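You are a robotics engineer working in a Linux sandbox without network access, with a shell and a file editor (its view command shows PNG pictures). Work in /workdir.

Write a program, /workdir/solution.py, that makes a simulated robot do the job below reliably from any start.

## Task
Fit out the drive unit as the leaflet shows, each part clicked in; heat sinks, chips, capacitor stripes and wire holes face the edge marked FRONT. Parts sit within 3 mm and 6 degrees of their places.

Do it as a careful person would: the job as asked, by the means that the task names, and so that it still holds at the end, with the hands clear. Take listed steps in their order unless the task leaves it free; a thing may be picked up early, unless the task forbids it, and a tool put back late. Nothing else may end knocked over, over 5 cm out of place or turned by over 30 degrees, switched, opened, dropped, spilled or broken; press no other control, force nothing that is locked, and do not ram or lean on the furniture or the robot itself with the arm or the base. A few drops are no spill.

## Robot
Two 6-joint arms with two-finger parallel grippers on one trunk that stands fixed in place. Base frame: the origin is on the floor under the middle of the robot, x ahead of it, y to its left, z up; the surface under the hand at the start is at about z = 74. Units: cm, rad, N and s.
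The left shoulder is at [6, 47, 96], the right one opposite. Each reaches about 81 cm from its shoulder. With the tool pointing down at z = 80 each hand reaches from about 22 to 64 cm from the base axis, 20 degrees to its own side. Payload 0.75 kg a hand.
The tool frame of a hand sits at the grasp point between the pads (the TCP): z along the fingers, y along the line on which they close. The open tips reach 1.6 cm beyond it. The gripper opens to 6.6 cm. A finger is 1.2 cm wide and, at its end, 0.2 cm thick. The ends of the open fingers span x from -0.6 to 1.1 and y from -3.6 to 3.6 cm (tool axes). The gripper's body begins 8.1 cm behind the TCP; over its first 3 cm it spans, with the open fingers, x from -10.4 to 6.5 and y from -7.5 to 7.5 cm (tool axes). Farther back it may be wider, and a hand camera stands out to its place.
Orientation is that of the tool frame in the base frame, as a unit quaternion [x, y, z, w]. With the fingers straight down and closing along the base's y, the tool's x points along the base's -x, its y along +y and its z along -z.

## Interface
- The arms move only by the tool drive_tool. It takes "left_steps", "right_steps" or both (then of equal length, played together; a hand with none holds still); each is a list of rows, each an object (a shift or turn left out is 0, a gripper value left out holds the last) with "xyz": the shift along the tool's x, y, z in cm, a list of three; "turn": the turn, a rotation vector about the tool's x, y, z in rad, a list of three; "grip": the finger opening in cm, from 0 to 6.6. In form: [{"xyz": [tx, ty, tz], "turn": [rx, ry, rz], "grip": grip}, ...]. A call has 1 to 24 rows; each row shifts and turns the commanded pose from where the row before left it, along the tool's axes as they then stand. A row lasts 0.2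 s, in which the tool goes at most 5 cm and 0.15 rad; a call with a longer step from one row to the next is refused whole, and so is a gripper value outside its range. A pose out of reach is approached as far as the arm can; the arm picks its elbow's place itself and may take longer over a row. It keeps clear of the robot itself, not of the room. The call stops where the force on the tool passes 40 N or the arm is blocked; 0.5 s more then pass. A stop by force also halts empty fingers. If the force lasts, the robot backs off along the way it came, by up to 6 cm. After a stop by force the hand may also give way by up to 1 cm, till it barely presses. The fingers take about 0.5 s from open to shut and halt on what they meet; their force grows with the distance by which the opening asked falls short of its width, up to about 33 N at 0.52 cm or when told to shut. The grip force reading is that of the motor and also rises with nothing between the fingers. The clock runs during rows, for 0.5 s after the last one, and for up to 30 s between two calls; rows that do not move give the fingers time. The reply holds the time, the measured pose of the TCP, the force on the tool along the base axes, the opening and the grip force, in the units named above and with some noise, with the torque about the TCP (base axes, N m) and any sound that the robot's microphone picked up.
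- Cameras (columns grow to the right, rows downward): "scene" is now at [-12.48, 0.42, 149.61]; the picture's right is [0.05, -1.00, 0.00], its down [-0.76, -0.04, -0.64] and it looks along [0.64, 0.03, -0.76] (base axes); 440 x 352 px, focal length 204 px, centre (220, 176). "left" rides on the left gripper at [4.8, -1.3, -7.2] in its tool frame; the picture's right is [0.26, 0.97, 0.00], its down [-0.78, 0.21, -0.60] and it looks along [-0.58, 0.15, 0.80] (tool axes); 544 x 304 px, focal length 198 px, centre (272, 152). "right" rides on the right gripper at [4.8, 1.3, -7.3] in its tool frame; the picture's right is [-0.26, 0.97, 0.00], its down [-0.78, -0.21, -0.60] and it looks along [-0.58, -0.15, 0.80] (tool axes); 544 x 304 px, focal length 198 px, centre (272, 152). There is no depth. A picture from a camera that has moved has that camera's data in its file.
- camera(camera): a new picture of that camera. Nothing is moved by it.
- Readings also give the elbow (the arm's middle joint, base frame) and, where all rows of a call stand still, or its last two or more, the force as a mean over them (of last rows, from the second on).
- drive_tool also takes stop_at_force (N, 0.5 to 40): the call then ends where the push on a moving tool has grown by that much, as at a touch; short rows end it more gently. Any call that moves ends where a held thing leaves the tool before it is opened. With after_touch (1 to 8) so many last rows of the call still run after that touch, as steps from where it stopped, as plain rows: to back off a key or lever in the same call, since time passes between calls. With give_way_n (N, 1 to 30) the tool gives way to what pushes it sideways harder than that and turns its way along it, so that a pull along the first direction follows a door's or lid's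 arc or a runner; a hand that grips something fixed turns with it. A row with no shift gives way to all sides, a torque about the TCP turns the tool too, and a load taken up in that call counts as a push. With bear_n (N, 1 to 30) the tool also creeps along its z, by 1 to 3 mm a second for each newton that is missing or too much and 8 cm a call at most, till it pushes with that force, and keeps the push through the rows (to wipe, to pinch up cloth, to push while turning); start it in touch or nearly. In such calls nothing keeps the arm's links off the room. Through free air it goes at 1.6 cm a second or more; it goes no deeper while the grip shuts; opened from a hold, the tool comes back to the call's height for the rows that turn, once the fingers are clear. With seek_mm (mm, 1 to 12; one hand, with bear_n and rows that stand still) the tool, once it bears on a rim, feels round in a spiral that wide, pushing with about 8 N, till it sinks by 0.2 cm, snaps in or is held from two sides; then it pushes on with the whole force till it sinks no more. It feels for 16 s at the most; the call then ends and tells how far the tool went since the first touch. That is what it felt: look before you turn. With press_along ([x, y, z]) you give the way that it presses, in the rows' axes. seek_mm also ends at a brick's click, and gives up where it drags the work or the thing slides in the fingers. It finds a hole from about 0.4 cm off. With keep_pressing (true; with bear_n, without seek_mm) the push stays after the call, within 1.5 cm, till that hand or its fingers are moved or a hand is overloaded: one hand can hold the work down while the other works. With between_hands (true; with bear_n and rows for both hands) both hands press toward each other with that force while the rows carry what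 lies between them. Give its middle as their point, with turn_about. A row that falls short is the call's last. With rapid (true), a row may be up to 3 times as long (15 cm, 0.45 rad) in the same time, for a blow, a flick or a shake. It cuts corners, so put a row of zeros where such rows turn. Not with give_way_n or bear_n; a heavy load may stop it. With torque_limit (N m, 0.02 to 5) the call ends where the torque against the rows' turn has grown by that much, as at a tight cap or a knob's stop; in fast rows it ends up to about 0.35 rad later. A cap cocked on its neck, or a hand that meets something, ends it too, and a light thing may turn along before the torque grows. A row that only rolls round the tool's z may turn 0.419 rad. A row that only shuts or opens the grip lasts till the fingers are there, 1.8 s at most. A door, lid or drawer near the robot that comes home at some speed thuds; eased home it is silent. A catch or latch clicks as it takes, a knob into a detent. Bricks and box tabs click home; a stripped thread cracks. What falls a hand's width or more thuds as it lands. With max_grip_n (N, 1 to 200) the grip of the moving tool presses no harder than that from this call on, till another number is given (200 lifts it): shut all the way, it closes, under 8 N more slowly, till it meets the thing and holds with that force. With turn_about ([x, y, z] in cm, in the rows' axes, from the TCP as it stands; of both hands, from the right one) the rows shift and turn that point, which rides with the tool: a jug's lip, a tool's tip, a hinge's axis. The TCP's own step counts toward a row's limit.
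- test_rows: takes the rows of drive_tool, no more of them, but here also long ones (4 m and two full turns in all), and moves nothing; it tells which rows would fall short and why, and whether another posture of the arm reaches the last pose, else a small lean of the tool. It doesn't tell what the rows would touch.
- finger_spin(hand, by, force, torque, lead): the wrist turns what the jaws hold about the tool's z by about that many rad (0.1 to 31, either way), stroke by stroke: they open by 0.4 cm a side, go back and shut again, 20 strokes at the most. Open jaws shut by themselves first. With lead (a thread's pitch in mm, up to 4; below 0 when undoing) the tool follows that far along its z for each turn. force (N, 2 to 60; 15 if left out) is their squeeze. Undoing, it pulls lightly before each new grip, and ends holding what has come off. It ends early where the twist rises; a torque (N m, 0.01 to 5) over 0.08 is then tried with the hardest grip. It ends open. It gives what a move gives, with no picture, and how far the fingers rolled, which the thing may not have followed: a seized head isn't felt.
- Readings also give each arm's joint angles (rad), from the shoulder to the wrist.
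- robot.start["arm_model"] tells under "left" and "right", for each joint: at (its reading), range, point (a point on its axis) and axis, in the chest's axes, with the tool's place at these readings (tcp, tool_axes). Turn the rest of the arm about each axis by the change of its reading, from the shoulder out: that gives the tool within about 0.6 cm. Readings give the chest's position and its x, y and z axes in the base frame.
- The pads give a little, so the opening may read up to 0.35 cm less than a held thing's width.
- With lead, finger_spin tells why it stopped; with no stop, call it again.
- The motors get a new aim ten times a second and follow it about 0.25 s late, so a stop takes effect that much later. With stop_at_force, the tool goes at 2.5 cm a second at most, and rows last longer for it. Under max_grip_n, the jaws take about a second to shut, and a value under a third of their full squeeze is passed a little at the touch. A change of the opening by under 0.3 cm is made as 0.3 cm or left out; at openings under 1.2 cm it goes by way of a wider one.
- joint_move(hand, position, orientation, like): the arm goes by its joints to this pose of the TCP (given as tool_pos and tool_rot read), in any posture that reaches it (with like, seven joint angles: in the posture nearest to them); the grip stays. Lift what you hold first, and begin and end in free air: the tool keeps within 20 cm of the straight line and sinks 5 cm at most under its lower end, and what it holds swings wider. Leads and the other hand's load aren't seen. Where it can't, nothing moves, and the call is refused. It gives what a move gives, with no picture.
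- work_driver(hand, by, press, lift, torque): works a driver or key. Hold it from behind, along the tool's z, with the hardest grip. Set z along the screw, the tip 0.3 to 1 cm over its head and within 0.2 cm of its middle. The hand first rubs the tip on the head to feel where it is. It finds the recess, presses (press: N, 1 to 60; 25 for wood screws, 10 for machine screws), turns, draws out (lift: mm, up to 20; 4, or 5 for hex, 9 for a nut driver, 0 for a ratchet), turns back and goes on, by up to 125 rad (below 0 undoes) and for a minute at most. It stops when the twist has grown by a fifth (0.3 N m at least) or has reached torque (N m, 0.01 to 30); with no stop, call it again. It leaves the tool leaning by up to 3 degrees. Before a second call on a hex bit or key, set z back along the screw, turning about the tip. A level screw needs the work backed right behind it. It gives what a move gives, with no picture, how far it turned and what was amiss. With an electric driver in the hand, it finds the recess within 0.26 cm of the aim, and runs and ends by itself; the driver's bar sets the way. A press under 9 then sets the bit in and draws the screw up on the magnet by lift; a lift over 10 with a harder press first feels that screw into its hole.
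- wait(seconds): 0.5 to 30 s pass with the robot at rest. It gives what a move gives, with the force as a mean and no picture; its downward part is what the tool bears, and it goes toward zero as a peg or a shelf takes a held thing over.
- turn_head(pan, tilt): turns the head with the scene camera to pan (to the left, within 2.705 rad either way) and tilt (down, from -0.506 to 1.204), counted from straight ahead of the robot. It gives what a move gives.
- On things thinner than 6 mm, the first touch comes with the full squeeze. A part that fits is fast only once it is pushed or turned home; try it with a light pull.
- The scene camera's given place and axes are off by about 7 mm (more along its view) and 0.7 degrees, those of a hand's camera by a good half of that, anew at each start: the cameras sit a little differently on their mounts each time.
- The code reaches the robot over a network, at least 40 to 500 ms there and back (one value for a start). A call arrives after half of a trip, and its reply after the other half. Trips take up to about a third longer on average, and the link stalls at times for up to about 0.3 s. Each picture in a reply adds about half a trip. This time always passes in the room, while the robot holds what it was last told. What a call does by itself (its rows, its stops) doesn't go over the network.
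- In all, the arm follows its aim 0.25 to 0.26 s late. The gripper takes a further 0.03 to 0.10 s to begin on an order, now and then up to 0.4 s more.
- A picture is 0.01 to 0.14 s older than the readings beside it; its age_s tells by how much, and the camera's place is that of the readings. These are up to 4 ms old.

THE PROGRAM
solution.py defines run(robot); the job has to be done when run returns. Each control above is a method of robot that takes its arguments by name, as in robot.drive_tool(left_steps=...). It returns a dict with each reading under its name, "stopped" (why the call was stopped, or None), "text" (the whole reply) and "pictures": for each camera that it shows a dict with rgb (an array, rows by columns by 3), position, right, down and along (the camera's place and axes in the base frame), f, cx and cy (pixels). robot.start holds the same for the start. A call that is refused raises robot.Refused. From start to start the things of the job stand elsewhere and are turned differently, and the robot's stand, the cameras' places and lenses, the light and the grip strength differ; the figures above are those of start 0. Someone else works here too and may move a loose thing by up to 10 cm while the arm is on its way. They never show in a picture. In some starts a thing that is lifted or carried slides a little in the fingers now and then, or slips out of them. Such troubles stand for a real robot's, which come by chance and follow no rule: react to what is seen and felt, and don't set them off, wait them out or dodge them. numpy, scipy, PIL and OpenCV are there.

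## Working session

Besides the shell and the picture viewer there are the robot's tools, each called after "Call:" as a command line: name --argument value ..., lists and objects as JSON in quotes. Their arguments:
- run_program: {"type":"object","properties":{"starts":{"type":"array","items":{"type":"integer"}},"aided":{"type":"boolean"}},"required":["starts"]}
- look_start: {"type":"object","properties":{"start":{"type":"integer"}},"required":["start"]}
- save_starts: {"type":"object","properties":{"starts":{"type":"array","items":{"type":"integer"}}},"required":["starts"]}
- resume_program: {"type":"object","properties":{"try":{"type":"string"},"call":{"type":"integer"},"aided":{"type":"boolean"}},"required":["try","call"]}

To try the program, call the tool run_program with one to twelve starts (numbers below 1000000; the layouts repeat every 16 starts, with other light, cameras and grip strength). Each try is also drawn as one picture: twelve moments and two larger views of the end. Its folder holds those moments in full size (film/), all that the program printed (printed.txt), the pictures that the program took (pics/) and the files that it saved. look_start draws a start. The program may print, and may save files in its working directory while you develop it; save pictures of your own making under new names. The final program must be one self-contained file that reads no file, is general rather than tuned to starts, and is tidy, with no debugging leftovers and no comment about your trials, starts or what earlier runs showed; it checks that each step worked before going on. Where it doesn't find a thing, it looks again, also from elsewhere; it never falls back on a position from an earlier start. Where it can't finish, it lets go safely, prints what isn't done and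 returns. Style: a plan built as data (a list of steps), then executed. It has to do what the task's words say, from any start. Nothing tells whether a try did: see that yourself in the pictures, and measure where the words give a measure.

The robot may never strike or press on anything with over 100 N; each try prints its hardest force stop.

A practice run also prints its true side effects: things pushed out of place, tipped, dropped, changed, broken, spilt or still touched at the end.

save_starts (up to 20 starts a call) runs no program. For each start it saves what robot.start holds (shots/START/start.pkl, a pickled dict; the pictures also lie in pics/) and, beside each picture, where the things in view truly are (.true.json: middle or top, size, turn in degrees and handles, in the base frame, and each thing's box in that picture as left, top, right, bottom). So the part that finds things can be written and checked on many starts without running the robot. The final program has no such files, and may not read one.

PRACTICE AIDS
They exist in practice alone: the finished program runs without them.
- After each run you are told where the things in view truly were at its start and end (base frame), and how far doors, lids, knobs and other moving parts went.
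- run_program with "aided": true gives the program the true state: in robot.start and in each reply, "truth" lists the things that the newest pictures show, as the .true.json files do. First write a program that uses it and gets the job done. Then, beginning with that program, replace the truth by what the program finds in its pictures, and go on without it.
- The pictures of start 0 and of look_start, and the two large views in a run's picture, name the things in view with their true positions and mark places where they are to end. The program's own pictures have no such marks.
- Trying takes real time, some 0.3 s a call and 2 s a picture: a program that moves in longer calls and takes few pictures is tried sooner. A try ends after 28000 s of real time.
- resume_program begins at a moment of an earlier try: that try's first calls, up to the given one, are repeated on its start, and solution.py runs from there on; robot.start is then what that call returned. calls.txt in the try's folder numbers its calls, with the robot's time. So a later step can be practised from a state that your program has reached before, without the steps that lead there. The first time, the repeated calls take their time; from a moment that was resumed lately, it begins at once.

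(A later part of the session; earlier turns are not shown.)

```bash
cd /workdir && wc -l src/*.py && cat tmp/mk.sh && cat tmp/dev.py
```

```text
   104 src/a_geom.py
    76 src/b_shapes.py
   179 src/b_things.py
   239 src/c_vision.py
   136 src/d_arm.py
   195 src/e_room.py
   222 src/e_scan.py
   231 src/f_body.py
   345 src/g_eyes.py
   239 src/h_plan.py
   343 src/i_work.py
  2309 total
cd /workdir; cat src/[a-y]_*.py tmp/dev.py "$@" > solution.py; python3 -m py_compile solution.py
import pickle,time,os
np.set_printoptions(precision=2,suppress=True,linewidth=200)
class Rec:
    def __init__(s,robot):
        s.r=robot;s.start=robot.start;s.Refused=robot.Refused;s.f=open('rec.pkl','wb');s.n=0;s.last=robot.start;s.seen=list(robot.start.get('truth',[]))
        pickle.dump(('start',{},robot.start),s.f);s.t=0
    def __getattr__(s,name):
        def call(**k):
            r=getattr(s.r,name)(**k);s.n+=1;pickle.dump((name,k,r),s.f);s.f.flush()
            if 'time' in r:s.last=r;s.t=r['time']
            if 'truth' in r:s.truth=r['truth']
            x=[l for l in r.get('text','').split('\n') if l and not l.startswith(('time','left_','right_','chest','head','left joints','right joints','stops so'))]
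            if x and name!='camera':LOG('   <<',x)
            return r
        return call
LOGF=None
def LOG(*a):
    global LOGF
    if LOGF is None:LOGF=open('log.txt','w')
    print('%d %.0f'%(REC.n,REC.t),*[round(float(x),2) if isinstance(x,(float,np.floating)) else x for x in a],file=LOGF,flush=True)
def dstep(a,b):
    s=step_between(a,b);s[3:]/=DEG;return s
def overlay(view,shape,pose,S=2,im=None,col=(255,0,255)):
    if im is None: im=cv2.resize((255*(view.rgb/255.)**.75).astype('uint8'),None,fx=S,fy=S,interpolation=cv2.INTER_CUBIC)
    ids=np.r_[0,shape.patch+1][draw(carry(pose,shape.quads),view.f*S,view.cx*S,view.cy*S,view.width*S,view.height*S)[0]]
    e=(ids!=np.roll(ids,1,0))|(ids!=np.roll(ids,1,1)); im[e]=im[e]*.5+np.array(col)*.5
    return im
def SAVE(name,im):
    os.makedirs('dbg',exist_ok=True);cv2.imwrite(f'dbg/{REC.n:04d}_{name}.jpg',im[...,::-1],[1,88])
def tname(n):
    for a,b in(('two',2),('three',3),('four',4),('five',5)):n=n.replace(a,str(b))
    return n
def gname(G,i=...):
    P=G.poses[i];return 'close%s along%s tip%s'%(P[:3,1].round(1)+0,P[:3,2].round(2)+0,carry(P,TIP).round(1)+0)
def print(*a,**k):
    import builtins
    if not a or not isinstance(a[0],Setback):builtins.print(*a,**k)
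def record(robot):
    global REC,TRIES
    TRIES=10
    REC=Rec(robot);return REC
def truly(step,arm):
    if 'truth' not in REC.start:return ''
    REC.camera(camera=arm.name)
    T=getattr(REC,'truth',[]);b=[t for t in T if t['name']=='drive unit']
    if not b:return ''
    S=inverse(pose_of((*b[0]['centre'][:2],74),rot_z(b[0]['yaw']*DEG))@seat_of(step))
    return [('true',carry(S,t['centre'])-t['size'][2]/2*Z,(t['yaw']-b[0]['yaw']+45)%90-45,t['tilt']) for t in T if tname(t['name'])==step.part and norm(carry(S,t['centre'])[:2])<2]
def freeze(o):
    if isinstance(o,Part):return ('Part',{k:freeze(v) for k,v in o.__dict__.items() if k not in('kind','shape','rivals')},[None if r is o else (r.name,r.pose,r.info,r.score) for r in o.rivals])
    if isinstance(o,(Box,Step)):return (type(o).__name__,tuple(o))
    if isinstance(o,(list,tuple)):return ('list' if isinstance(o,list) else 'tuple',[freeze(x) for x in o])
    return ('raw',o)
SNAPF=None
def SNAP(eyes):
    global SNAPF
    if SNAPF is None:SNAPF=open('snap.pkl','wb')
    b=eyes.body
    pickle.dump((REC.n,[{k:freeze(v) for k,v in o.__dict__.items() if k not in('body','robot','room','arms')} for o in (eyes,b,b.room,*b.arms)]),SNAPF);SNAPF.flush()
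```

```bash
cd /workdir && cat src/a_geom.py src/b_things.py
```

```text
"""Fits out the drive unit: finds each part, brings it to its socket and clicks it in."""
import itertools
from collections import Counter, namedtuple
from contextlib import suppress
from copy import copy
from functools import cached_property, lru_cache, partial

import cv2
import numpy as np
from scipy import sparse
from scipy.spatial.distance import cdist
from scipy.spatial.transform import Rotation

cv2.setNumThreads(1)

# ---------------------------------------------------------------- geometry (cm, rad; poses are 4 x 4)

X, Y, Z = np.eye(3)
DEG = np.pi / 180
norm = np.linalg.norm


def rot_x(a):
    c, s = np.cos(a), np.sin(a)
    return np.array([[1, 0, 0], [0, c, -s], [0, s, c]])


def rot_y(a):
    c, s = np.cos(a), np.sin(a)
    return np.array([[c, 0, s], [0, 1, 0], [-s, 0, c]])


def rot_z(a):
    c, s = np.cos(a), np.sin(a)
    return np.array([[c, -s, 0], [s, c, 0], [0, 0, 1]])


def rot_of(vector):
    return cv2.Rodrigues(np.asarray(vector, float))[0]


def vector_of(rot):
    return Rotation.from_matrix(rot).as_rotvec()


def pose_of(place=(0, 0, 0), rot=None):
    pose = np.eye(4)
    pose[:3, 3] = place
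    if rot is not None:
        pose[:3, :3] = rot
    return pose


def inverse(pose):
    return pose_of(-pose[:3, 3] @ pose[:3, :3], pose[:3, :3].T)


def carry(pose, points):
    return np.asarray(points) @ pose[:3, :3].T + pose[:3, 3]


def shifted(pose, shift):
    return pose_of(pose[:3, 3] + shift, pose[:3, :3])


def level(pose):
    """The nearest pose that stands flat on the table."""
    return pose_of((*pose[:2, 3], TABLE), rot_z(np.arctan2(pose[1, 0], pose[0, 0])))


def stepped(pose, step):
    """The pose after a shift and a turn along its own axes."""
    return pose @ pose_of(step[:3], rot_of(step[3:]))


def step_between(start, end):
    rel = inverse(start) @ end
    return np.r_[rel[:3, 3], vector_of(rel[:3, :3])]


def apart(a, b):
    """Distance and angle between two poses."""
    step = step_between(a, b)
    return norm(step[:3]), norm(step[3:])


def cross_matrix(v):
    return np.array([[0, -v[2], v[1]], [v[2], 0, -v[0]], [-v[1], v[0], 0]])


def adjoint(pose):
    """Turns a small step along the axes of a pose into one along the axes of its parent frame."""
    out = np.zeros((6, 6))
    out[:3, :3] = out[3:, 3:] = pose[:3, :3]
    out[:3, 3:] = cross_matrix(pose[:3, 3]) @ pose[:3, :3]
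    return out


def belief(rot, shift, turn):
    """Information matrix of a pose with spreads given along the axes of its parent frame."""
    both = adjoint(pose_of(rot=rot))
    return both.T @ np.diag(np.r_[shift * np.ones(3), turn * np.ones(3)] ** -2.0) @ both


def front_face(x, y, width, bottom, top):
    return np.array([[-.5, 0, bottom], [.5, 0, bottom], [.5, 0, top], [-.5, 0, top]]) * (width, 0, 1) + (x, y, 0)


def card_shape(length, paint):
    shape = Shape()
    shape.box(0, 0, (length, 0.24), 1.0, 5.2, paint)
    shape.box(0, 0, (length - 1.4, 0.24), 0, 1.0, paint)
    if paint == 'tan':
        shape.box(0, -0.245, (4.2, 0.25), 1.9, 5.0, 'fin', 'white')
        for x in np.linspace(-2.03, 2.03, 9):
            shape.box(x, -0.745, (0.16, 0.75), 1.9, 5.0, 'fin', 'white')
    else:
        shape.box(-1.25, -0.26, (2.05, 0.28), 2.25, 4.3, 'black')
        shape.box(1.5, -0.26, (1.9, 0.28), 3.3, 4.3, 'black')
    return shape.done(0.012)


def relay_shape():
    shape = Shape()
    shape.box(0, 0, (1.8, 2.8), 0.6, 3.6, 'orange')
    for x, y in itertools.product((-0.46, 0.46), (-0.92, 0.92)):
        shape.box(x, y, (0.5, 0.1), 0, 0.6, 'steel')
    return shape.done()


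def capacitor_shape():
    shape = Shape()
    loops = [np.roll(circle(0, 0, radius, z, 16), 5, 0) for radius, z in ((1.23, 0), (1.23, 3.86), (1.12, 3.98), (0.98, 3.98))]
    for lower, upper, paint, share in zip(loops, loops[1:], ('sleeve', 'black', 'black'), (2, 4, 16)):
        shape.band(lower, upper, paint, share)
    shape.paints[0] = 'steel'
    shape.cap(loops[-1], 'steel')
    shape.cap(loops[0][::-1], 'black')
    shape.box(0, -0.84, (0.95, 0.7), 3.9, 4.0, 'steel', 'white')
    return shape.done()


def choke_shape():
    shape = Shape()
    shape.box(0, 0, (2.8, 2.8), 0, 0.88, 'black')
    loops = [circle(0, 0, radius, z) for radius, z in ((1.25, 0.88), (1.25, 2.09), (0.52, 2.14))]
    shape.band(*loops[:2], 'copper', 2, 0.7)
    shape.band(*loops[1:], 'copper', 4)
    shape.cap(loops[2], 'hole')
    wire = np.array([[(x, -0.07, z), (x, 0.07, z)] for x, z in ((1.31, 0.88), (1.31, 2.15), (0.52, 2.2))])
    for lower, upper, dim in zip(wire, wire[1:], (0.4, 0.7)):
        for angles in np.split(0.046 + np.arange(24) * np.pi / 12, 8):
            shape.add([np.vstack([lower, upper[::-1]]) @ rot_z(-angle) for angle in angles], 'copper', dim)
    return shape.done()


def fuse_shape(paint):
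    shape = Shape()
    shape.box(0, 0, (2.9, 0.86), 1.2, 3.3, paint)
    for x in (-0.83, 0.83):
        shape.box(x, 0, (0.85, 0.2), 0, 1.2, 'steel')
    for x in (-0.26, 0.26):
        shape.band(oblong(x, 0, (0.42, 0.62), 3.31), oblong(x, 0, (0.18, 0.42), 3.31), 'hole' if paint == 'yellow' else 'white', 4)
    return shape.done(0.02)


def block_shape(ways):
    shape = Shape()
    shape.box(0, 0, (0.76 * ways + 0.2, 1.8), 0, 2.58, 'green')
    for x in (np.arange(ways) - (ways - 1) / 2) * 0.76:
        shape.cap(circle(x, 0.26, 0.23, 2.6, 8), 'steel')
        shape.add([front_face(x, -0.91, 0.46, 1.3, 2.05)], 'hole')
    return shape.done()


def tray_shape():
    shape = Shape()
    shape.box(0, 0, (21.2, 21.6), 0, 1.3, 'black')
    for side in (-1, 1):
        shape.box(11.25 * side, 0, (1.3, 21.6), 0, 0.4, 'black')
        for y in (-10.2, 10.2):
            shape.cap(circle(11.2 * side, y, 0.35, 0.55, 8), 'steel')
    return shape.done()


def leaflet_shape():
    shape = Shape()
    shape.add([[(0, 21, 0), (0, -21, 0), (13.2, -21, 26.5), (13.2, 21, 26.5)]], 'white')
    return shape.done()


def finger_loops(gap, side):
    """Sections through a finger in the tool's frame, from its tip back."""
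    z = np.array([1.6, -1.0, -2.4, -3.2, -4.0, -4.6, -5.2, -5.7, -6.2, -6.8, -9.0])
    near = [0.735, 1.305, 1.604, 1.778, 1.918, 2.617, 2.746, 2.507, 1.951, 2.091, 1.082]
    far = -0.215 - 0.333 * (1.6 - z)
    inner, outer = -0.014 + 0.089 * (1.6 - z), np.minimum(0.134 + 0.403 * (1.6 - z), 2.465)
    return [oblong((a + b) / 2, side * (gap + c + d) / 2, (a - b, d - c), h)
            for a, b, c, d, h in zip(near, far, inner, outer, z)]


def hand_shape(gap, sections=11, part=None, hold=None):
    """The fingers, from their tips back to a section, with what they hold."""
    shape = Shape()
    for side in (1, -1):
        loops = finger_loops(gap, side)[:sections]
        for upper, lower in zip(loops, loops[1:]):
            shape.band(lower, upper, 'black')
        shape.cap(loops[0], 'black')
    if part:
        shape.join(part.shape, hold)
    return shape.done()


# ---------------------------------------------------------------- the job

TABLE, PCB, FLOOR, SLOT_FLOOR = 74.0, 2.4, 2.6, 0.4
TIP, PADS = np.array([0.26, 0, 1.6]), np.array([0.26, 0, 1.1])
TRAY, LEAFLET = tray_shape(), leaflet_shape()
SLOTS = [('power card', -7, 8.6), ('power card', 0, 8.6), ('power card', 7, 8.6), ('control card', 3, 3.1)]
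Socket = namedtuple('Socket', 'outer inner top paint contacts')
Kind = namedtuple('Kind', 'sort shape paint turns socket')
Step = namedtuple('Step', 'part x y')

KINDS = {
    'power card': Kind('card', card_shape(5.4, 'tan'), 'tan', 1, Socket((4.95, 1.2), (4.32, 0.54), 3.5, 'black', 0)),
    'control card': Kind('card', card_shape(6.2, 'navy'), 'navy', 1, Socket((5.78, 1.2), (5.1, 0.54), 3.5, 'white', 0)),
    'relay': Kind('relay', relay_shape(), 'orange', 2, Socket((2.33, 3.32), (2.0, 3.0), 3.9, 'black', 0.45)),
    'capacitor': Kind('capacitor', capacitor_shape(), 'sleeve', 1, Socket((3.04, 3.04), (2.62, 2.62), 3.35, 'black', 0.62)),
    'choke': Kind('choke', choke_shape(), 'copper', 4, Socket((3.4, 3.4), (2.94, 2.94), 3.2, 'white', 0.7))}
for colour in ('blue', 'red', 'yellow'):
    KINDS[f'{colour} fuse'] = Kind('fuse', fuse_shape(colour), colour, 2, Socket((3.34, 1.14), (2.74, 0.52), 3.8, 'black', 0))
for count in (2, 3, 4, 5):
    KINDS[f'{count}-way terminal block'] = Kind('block', block_shape(count), 'green', 1, Socket(
        (0.76 * count + 0.74, 2.34), (0.76 * count + 0.4, 2.0), 3.4, 'leaf', 0.19 * count + 0.05))

# The leaflet's steps. Places are in the board's frame: x to the right seen from FRONT, y to the back.
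PLAN = [
    Step('power card', -10.0, 7.2), Step('power card', -3.4, 7.2), Step('power card', 3.2, 7.2),
    Step('control card', 10.1, 7.2),
    Step('relay', -11.0, 2.2), Step('relay', -6.2, 2.2), Step('relay', -1.4, 2.2),
    Step('capacitor', 4.5, 2.4), Step('capacitor', 10.3, 2.4),
    Step('choke', 4.5, -2.4), Step('choke', 10.3, -2.4),
    Step('blue fuse', -11.0, -2.5), Step('red fuse', -6.2, -2.5), Step('yellow fuse', -1.4, -2.5),
    Step('3-way terminal block', -10.8, -7.2), Step('5-way terminal block', -4.0, -7.2),
    Step('2-way terminal block', 2.5, -7.2), Step('4-way terminal block', 9.0, -7.2)]


def twins_of(kind):
    """The turns after which a part is the same as before."""
    return np.array([pose_of(rot=rot_z(2 * np.pi * i / kind.turns)) for i in range(kind.turns)])


def seat_of(step):
    return pose_of((step.x, step.y, FLOOR))


@lru_cache(None)
def board_shape(filled=()):
    """The drive unit with the parts of these steps in it."""
    shape = Shape()
    loops = [oblong(0, 0, size, z) for size, z in (
        ((27.7, 19.2), 1.0), ((27.7, 19.2), PCB - 0.2), ((27.56, 19.08), PCB - 0.2), ((27.56, 19.08), PCB))]
    for lower, upper, paint in zip(loops, loops[1:], ('fin', 'steel', 'leaf')):
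        shape.band(lower, upper, paint)
    shape.cap(loops[-1], 'pcb')
    for x, y in itertools.product((-13.2, 0, 13.2), (-9.0, 9.0)):
        shape.band(circle(x, y, 0.29, PCB + 0.03, 8), circle(x, y, 0.1, PCB + 0.03, 8), 'steel', 8)
    for step in PLAN:
        kind, (_, x, y) = KINDS[step.part], step
        outer, inner, top, paint, contacts = kind.socket
        if kind.sort == 'capacitor':
            shape.well(circle(x, y, outer[0] / 2, PCB), circle(x, y, inner[0] / 2, FLOOR - 0.04), top, paint, 4)
            shape.box(x, y - 1.69, (0.96, 0.79), PCB, 3.44, 'white')
        else:
            shape.well(oblong(x, y, outer, PCB), oblong(x, y, inner, FLOOR - 0.04), top, paint)
        if contacts:
            shape.add([oblong(x + side * contacts, y, (0.33, 0.83), FLOOR - 0.02) for side in (-1, 1)], 'gold')
        if step in filled:
            shape.join(kind.shape, seat_of(step))
    return shape.done()
```

```bash
cd /workdir && sed -i 's/^import itertools$/import itertools\nimport re/' src/a_geom.py && sh tmp/mk.sh && cat src/i_work.py
```

```text
# ---------------------------------------------------------------- doing the work

TRIES = 16
EMPTY = 0.08
ROUND = ('capacitor', 'choke')


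def centred(kind, hold, pinch):
    """A part's pose in the hand once the pads have squared it up and brought it to their middle."""
    line = hold[:3, :3] @ pinch[:3, 1]
    if kind.sort in ROUND and abs(pinch[2, 1]) < 0.5:
        line = Y - hold[1, 2] * hold[:3, 2]
    point = carry(hold @ pinch, PADS)
    return pose_of(point * (1, 0, 1), rot_of(np.cross(line, Y))) @ pose_of(-point) @ hold


def stripe_turn(view, pose):
    """How far round its black ring the bright end of a capacitor's stripe lies from where a pose has it, if that is much."""
    places = view.pixels(carry(pose, circle(0, 0, 1.08, 4.0, 360))) - 0.5
    light = np.log(cv2.remap(view.rgb.astype('f'), places.astype('f')[None], None, cv2.INTER_LINEAR)[0].sum(1) + 60)
    rise = np.roll(light, -4) - np.roll(light, 4)
    sight = inverse(pose)[:3, 3] - 4 * Z
    angles = np.arange(-180, 180) if sight[2] > 0.42 * norm(sight) else np.arange(-20, 21)
    edges = np.array([rise[(angles + 244) % 360], -rise[(angles + 296) % 360]])
    scores = blur(edges.sum(0) + edges.min(0), 2.0).ravel()
    angle = angles[scores.argmax()]
    return angle * DEG * (abs(angle) > 4 and scores.max() > 0.5 + abs(angle) / 150 and sight[2] > 0.25 * norm(sight))


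def fit_held(arm, view, leeway, twist, slides=((0, 0, 0),)):
    """The best fit of the part in a hand, starting from each of these slides (x, z, swivel) between the pads."""
    part, pads = arm.part, inverse(arm.mount) @ pose_of(PADS)
    lie = pose_of(-PADS) @ centred(part.kind, arm.hold, arm.pinch)
    rolls, back = part.kind.sort in ROUND, adjoint(inverse(lie))
    doubt = back @ np.diag((0.1 * leeway, 0.04, 0.1 * leeway, 0.01, (0.07 if rolls else 0.03) * twist, 0.01)) ** 2 @ back.T
    doubt[5, 5] += rolls * (0.03 * twist) ** 2
    fit = partial(Fit, view, part.shape, prior=np.linalg.inv(doubt), expected=pads @ lie)
    rough = sorted((fit(pads @ pose_of((x, 0, z), rot_y(swivel)) @ lie, (2, 2)) for x, z, swivel in slides), key=Fit.evidence)
    best = max((fit(each.pose, (2, 2, 1, 1)) for each in rough[-1 - len(rough) // 25:]), key=Fit.evidence)
    if part.kind.sort == 'capacitor':
        best.pose = best.pose @ pose_of(rot=rot_z(stripe_turn(view, best.pose)))
    return best


def has_slid(shape, firm, loose, odds):
    """Whether a loose fit puts a part elsewhere than a firm one does, and is that much better."""
    moved = np.abs(carry(firm.pose, shape.corners) - carry(loose.pose, shape.corners)).max()
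    LOG('  hold', 'firm', firm.match, round(firm.evidence()), 'loose', loose.match, round(loose.evidence()), dstep(firm.pose, loose.pose))  #D
    return moved > 0.22 and loose.evidence() + 500 > odds * (max(firm.evidence(), 0) + 500)


def fit_offered(giver, view, pose, leeway):
    """The fit of a part that the other hand holds out near a pose; its distance is better known than seen."""
    shape, expected = giver.part.shape, inverse(view.pose) @ pose
    sight, about = shape.middle - inverse(expected)[:3, 3], adjoint(pose_of(-shape.middle))
    prior = belief(np.eye(3), leeway, 0.02 * leeway)
    prior[:3, :3] += np.outer(sight, sight) / (0.07 * norm(sight)) ** 2
    hand = slide(view, hand_shape(giver.gap, 3, giver.part, giver.hold), expected @ inverse(giver.hold), 2, 50 * leeway)[1]
    starts = (expected, hand @ giver.hold, slide(view, shape, expected, 2, 50 * leeway)[1])
    return max((Fit(view, shape, start, (2, 2, 2, 1, 1, 1), about.T @ prior @ about, expected) for start in starts), key=Fit.evidence)


def lowest_tip(arm, pose):
    return placed(pose, hand_balls(arm.side, arm.gap, TIPS))[:, 2].min()


class Fitter:
    """Carries out the steps of the plan."""

    def __init__(self, robot):
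        self.room = Room()
        self.body = Body(robot, self.room)
        self.eyes = Eyes(self.body)
        self.presses, self.inspections, self.unsure = 0, 0, False
        self.clicked = []

    def go(self, arm, pose, grip=None):
        """Travels to a pose, with the other arm out of the way."""
        self.body.park(self.body.other(arm))
        self.body.travel(arm, pose, grip)

    def take(self, arm, part, pose, grip, excess):
        """Shuts the fingers on a part that is at a pose; tells whether their opening fits it."""
        self.body.grip(arm, 0)
        LOG('  shut', arm.gap, grip.widths, dstep(inverse(grip.poses), inverse(arm.pose) @ pose))  #D
        if not max(EMPTY, 0.6 * grip.widths - 0.6) < arm.gap < grip.widths + excess:
            return False
        arm.part, arm.pinch, arm.hold = part, grip.poses, centred(part.kind, inverse(arm.pose) @ pose, grip.poses)
        self.presses, self.inspections, self.unsure = 0, 0, False
        return True

    def let_go(self, arm, away, spare=0.8):
        """Opens the fingers a little and draws the hand back to a pose."""
        arm.part = None
        self.body.grip(arm, opening(arm.gap, spare + 0.1))
        self.body.glide(arm, away)

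    def view_held(self, arm):
        if arm.gap < EMPTY:
            raise Setback(f'the {arm.part.name} left the fingers')
        return self.eyes.view(arm)

    def check_hold(self, arm, leeway=0.4):
        """Takes a picture and corrects the pose of the part in a hand by it; raises if the part seems to have slid."""
        view, up = self.view_held(arm), arm.pose[2, :3]
        firm = fit_held(arm, view, leeway, leeway)
        loose = fit_held(arm, view, 4, 4, [(-up[0] * by, -up[2] * by, 0) for by in (0, 0.35, 0.7, 1.05)])
        view.im = overlay(view, arm.part.shape, firm.pose); SAVE('hold', view.im)  #D
        if has_slid(arm.part.shape, firm, loose, 1.1 + 0.4 * self.inspections):
            self.unsure = True
            raise Setback(f'the {arm.part.name} may have slid')
        arm.hold = arm.mount @ firm.pose
        return view

    def inspect(self, arm):
        """Finds how a part lies in the hand, from two pictures over the bare mat laid on each other."""
        views = []
        for spin in (-0.25, 0.25):
            self.body.travel(arm, pose_of((33, 46 * arm.side, 94), rot_z(spin) @ DOWN))
            views.append(self.view_held(arm))
        view = views[1]
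        view.rgb = cv2.addWeighted(views[0].rgb, 0.5, view.rgb, 0.5, 0)
        fit = fit_held(arm, view, 1, 1)
        for twist, swivels in ((0.7, [0]), (4, np.linspace(-0.26, 0.26, 5))):
            slides = itertools.product(np.linspace(-1.05, 1.05, 7), np.linspace(-1.5, 1.5, 6), swivels)
            looser = fit_held(arm, view, 4, twist, slides)
            fit = looser if has_slid(arm.part.shape, fit, looser, 1.08) else fit
        old = arm.hold  #D
        arm.hold = arm.mount @ fit.pose
        LOG('  INSPECTED', dstep(old, arm.hold)); SAVE('hold', overlay(view, arm.part.shape, inverse(arm.mount) @ arm.hold))  #D
        self.unsure, self.inspections = False, self.inspections + 1

    def roomy_gap(self, arm, part, pose, gaps):
        """Of these openings the widest that leaves room round the fingers near a part, else the one with most room."""
        boxes = [box for box in self.room.boxes(part) if box is not BENCH]
        room = clearance(boxes, placed(pose, hand_balls(arm.side, gaps)))
        return gaps[np.argmax(np.minimum(room, 0.5) + gaps / 5 * (room > 0.2))]

    def pick(self, planner, planned, arm, skew, grip):
        body, cost = self.body, planner.pick_cost(planned, arm, planned.turned(skew), grip)
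        before = backed_off(planned.turned(skew) @ grip.poses)
        self.go(arm, before, self.roomy_gap(arm, planned, before, opening(grip.widths, np.array([3.5, 2.5, 1.6]))))
        part = self.eyes.read(self.eyes.view(arm), planned)
        if not part:
            self.eyes.lost.append(planned.middle)
            raise Setback(f'the {planned.name} is not where it was')
        if len(part.rivals) > 1 and part.looks < 4:
            return self.eyes.make_sure(part)
        pose = min(part.turned(skew) @ twins_of(part.kind), key=lambda twin: apart(twin, planned.turned(skew))[1])
        LOG('  cost', cost, planner.pick_cost(part, arm, pose, grip), 'sunk', part.sunk)  #D
        if not part.like(planned, 0.15, 1) or norm(part.middle - planned.middle) > 1.5:
            return None
        if planner.pick_cost(part, arm, pose, grip) > cost + 0.3 * part.looks:
            return None
        spares = np.array([1.6, 1.3, 1.0, 0.7]) + 3 * abs(skew)
        gap = self.roomy_gap(arm, part, backed_off(pose @ grip.poses, 0.3), opening(grip.widths, spares))
        pose = shifted(pose, -0.8 * part.sunk * Z)
        goal, heights = pose @ grip.poses, carry(pose, part.shape.corners)[:, 2]
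        body.glide(arm, backed_off(goal, 2.6), grip=gap)
        body.settle(arm, backed_off(goal, 2.3), within=(0.15, 0.15, 0.6), moves=2)
        if np.ptp(heights) > 1.4:
            body.settle(arm, goal)
        else:
            # Beside a flat part the fingertips feel for the ground.
            spare = lowest_tip(arm, goal) - heights.min()
            body.settle(arm, shifted(goal, 0.4 * Z), within=(0.12, 0.12, 0.3))
            body.press(arm, TIP, carry(goal, TIP) - spare * Z, -1, 3)
            pose = shifted(pose, np.clip((arm.pose - goal)[2, 3] + spare, -0.8, 0.4) * Z)
        if not self.take(arm, part, pose, grip, 0.5):
            self.let_go(arm, backed_off(goal), 0.5)
            raise Setback(f'the fingers missed the {part.name}')
        self.room.parts.remove(part)
        if not body.lift(arm):
            self.let_go(arm, backed_off(goal))
            raise Setback(f'the {part.name} does not come up')
        return self.check_hold(arm, 1 + 20 * abs(skew))

    def set_down(self, arm, pose):
        body, part = self.body, arm.part
        self.go(arm, shifted(pose @ inverse(arm.hold), LIFT * Z))
        self.check_hold(arm)
        body.settle(arm, shifted(pose @ inverse(arm.hold), 0.8 * Z), within=(1, 1, 0.6), moves=2)
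        body.press(arm, arm.hold[:3, 3], np.r_[carry(arm.pose, arm.hold[:3, 3])[:2], pose[2, 3]], -1, 4)
        rested = self.room.lying(part.name, pose_of((arm.pose @ arm.hold)[:3, 3], pose[:3, :3]))
        rested.score, rested.rivals = 1.0, [rested]
        self.room.add(rested)
        self.let_go(arm, backed_off(arm.pose), 1.4)

    def hand_over(self, giver, pose, grip):
        body, taker, part, away = self.body, self.body.other(giver), giver.part, pose_of(-BACK_OFF * Z)
        self.go(giver, pose @ inverse(giver.hold))
        self.check_hold(giver)
        pose = giver.pose @ giver.hold
        body.travel(taker, pose @ grip.poses @ away, opening(grip.widths, 3.0))
        for leeway, back in ((0.6, 2.5), (0.3, 0)):
            view = self.eyes.view(taker, offer=True)
            fit = fit_offered(giver, view, pose, leeway)
            LOG('  offered', fit.match, dstep(pose, view.pose @ fit.pose)); SAVE('offer', overlay(view, part.shape, fit.pose))  #D
            if fit.match < 0.35:
                raise Setback(f'the {taker.name} hand does not make out the {part.name}')
            pose = view.pose @ fit.pose
            goal = pose @ grip.poses @ pose_of(-back * Z)
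            body.glide(taker, goal, grip=opening(grip.widths, 1.3))
            body.settle(taker, goal, within=np.full(3, 0.12 + 0.08 * back), moves=4)
        if giver.gap < EMPTY or not self.take(taker, part, pose, grip, 0.1):
            self.let_go(taker, taker.pose @ away, max(grip.widths - taker.gap, 0) + 1.2)
            raise Setback(f'the {taker.name} hand missed the {part.name}')
        self.let_go(giver, giver.pose @ away, 1.2)
        body.park(giver)
        self.check_hold(taker, 1.5)

    def grip_anew(self, arm, foot):
        """Takes a new hold, nearer to the middle of its top, of a part that stands in its socket with its foot here."""
        body, part, hand = self.body, arm.part, shifted(arm.pose, (foot[2] - (arm.pose @ arm.hold)[2, 3]) * Z)
        pose, across = hand @ arm.hold, np.cross(hand[:3, 1], Z)
        rise = np.clip(foot[2] + part.shape.high[2] - carry(hand, TIP)[2] - 0.55, 0, 0.7) * (part.kind.sort != 'card')
        LOG('  HIGHER', rise, across @ (foot - carry(hand, PADS)))  #D
        arm.part = None
        body.grip(arm, opening(arm.gap, 0.8))
        body.settle(arm, shifted(hand, rise * Z + across @ (foot - carry(hand, PADS)) * across), within=(0.12, 0.12, 0.18))
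        body.grip(arm, 0)
        arm.part, arm.hold = part, inverse(arm.pose) @ pose

    def insert(self, arm, seat, step):
        body, rim, clicks = self.body, KINDS[step.part].socket.top - FLOOR, self.body.clicks
        self.go(arm, shifted(self.room.board @ seat @ inverse(arm.hold), LIFT * Z))
        for height, within in ((1.9, (0.3, 0.3, 0.7)), (0.8, (0.15, 0.15, 0.5))):
            view = self.check_hold(arm)
            pose = self.eyes.keep_board(view) @ seat
            SAVE('hold', overlay(view, board_shape(self.room.filled), view.fit.pose, im=view.im, col=(255, 255, 0)))  #D
            over = shifted(pose @ inverse(arm.hold), (rim + height) * Z)
            if norm((over - arm.pose)[:2, 3]) > 1:
                body.glide(arm, shifted(over, (arm.pose - over)[2, 3] * Z))
            body.settle(arm, over, arm.hold[:3, 3], within)
        LOG('  over', dstep(pose, arm.pose @ arm.hold))  #D
        # The camera judges worst how far the part lies along the pads, so later presses try to both sides.
        aside = np.cross(arm.pose[:3, 1], Z) * (0, 0, -0.25, 0.25)[self.presses % 4]
        self.presses, self.inspections, self.unsure = self.presses + 1, 0, True
        for holds_left in (2, 1, 0):
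            # The thin control card would swivel in a hold beside its middle, so it is only stood in its slot from there.
            lopsided = norm(carry(inverse(arm.hold), PADS)[:2]) > 1
            gentle = lopsided and step.part == 'control card'
            force = 7 if gentle else min(27 + 3 * (self.presses - holds_left), 28)
            body.press(arm, arm.hold[:3, 3], pose[:3, 3] + aside, rim, force, 0.2 if gentle else 0.7)
            reached = arm.pose @ arm.hold
            LOG('  SEEN', step.part, body.clicks > clicks, dstep(pose, reached), 'lean', np.arccos(-arm.pose[2, 2]) / DEG, truly(step, arm))  #D
            if body.clicks > clicks:
                self.clicked.append(step)
                break
            entered = -0.15 < (reached - pose)[2, 3] < rim + (0.3 if gentle else -0.12)
            poor_hold = lopsided or lowest_tip(arm, arm.pose) < pose[2, 3] + rim + 0.3
            if not (entered and poor_hold and holds_left) and body.lift(arm):
                raise Setback(f'the {step.part} did not click in')
            if holds_left:
                self.grip_anew(arm, np.r_[pose[:2, 3], reached[2, 3]])
        self.room.filled = tuple(other for other in PLAN if other == step or other in self.room.filled)
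        self.let_go(arm, backed_off(arm.pose))

    def advance(self, step, whim):
        """Does the next thing that brings a step nearer to its end; tells whether it is done."""
        arm = next((arm for arm in self.body.arms if arm.part), None)
        if arm and self.unsure:
            self.inspect(arm)
        elif arm:
            move, *details = Planner(self.body, step, whim).best_move(arm, self.presses)
            {'seat': partial(self.insert, step=step), 'rest': self.set_down, 'pass': self.hand_over}[move](arm, *details)
        else:
            self.eyes.search(step.part)
            parts = [part for part in self.room.parts if part.name == step.part]
            if not parts:
                self.room.parts = []
                raise Setback(f'no {step.part} is in sight')
            planner = Planner(self.body, step, whim)
            self.pick(planner, *planner.best_pick(parts))
        return step in self.room.filled

    def recover(self):
        """Notes a part that has been lost, and draws the hands back from each other and from the bench."""
        body = self.body
        for arm in body.arms:
            if arm.part and arm.gap < EMPTY:
                place = carry(arm.pose, TIP)
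                self.eyes.lost.append(np.r_[place[:2], self.room.heights(place[None]) + 1])
                arm.part = None
        for arm in sorted(body.arms, key=lambda arm: bool(arm.part)):
            low = TABLE + 8 - carry(arm.pose, TIP)[2]
            with suppress(Setback):
                if apart(arm.pose, body.other(arm).pose)[0] < 7:
                    body.glide(arm, arm.pose @ pose_of(-BACK_OFF * Z))
                elif low > 1:
                    body.glide(arm, shifted(arm.pose, low * Z) if arm.part else backed_off(arm.pose, low + 1))

    def persist(self, attempt):
        """Repeats an attempt, with more variety after each setback, until it tells that it is done."""
        setbacks = 0
        for _ in range(4 * TRIES):
            try:
                if attempt(0.4 * setbacks):
                    return True
            except Setback as setback:
                print(setback)
                LOG('SETBACK', setback)  #D
                self.recover()
                setbacks += 1
                if setbacks == TRIES:
                    break
        return False

    def prepare(self, _):
        if self.eyes.scene is None:
            self.eyes.get_bearings()
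        self.eyes.search()
        return True

    def check_pops(self, _):
        while self.body.pops:
            self.eyes.find_popped(self.body.pops[-1])
            self.body.pops.pop()
        return True

    def clear_away(self, _):
        """Puts down what is still held and takes the hands out of the way."""
        for arm in self.body.arms:
            if arm.part:
                step = next(step for step in PLAN if step.part == arm.part.name)
                self.set_down(arm, Planner(self.body, step).any_rest(arm))
            self.body.park(arm, OPEN)
        return True


def run(robot):
    robot = record(robot)  #D
    fitter = Fitter(robot)
    if fitter.persist(fitter.prepare):
        for _ in range(2 * len(PLAN)):
            step = next((step for step in PLAN if step not in fitter.room.filled), None)
            LOG('STEP', step, 'cpu', time.process_time())  #D
            if not (step and fitter.persist(partial(fitter.advance, step)) and fitter.persist(fitter.check_pops)):
                break
    fitter.persist(fitter.clear_away)
    left = [step.part for step in PLAN if step not in fitter.clicked or step not in fitter.room.filled]
    print('Not clicked in: ' + ', '.join(left) if left else 'All parts are clicked in.')
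    LOG('END', left, 'cpu', time.process_time())  #D
```

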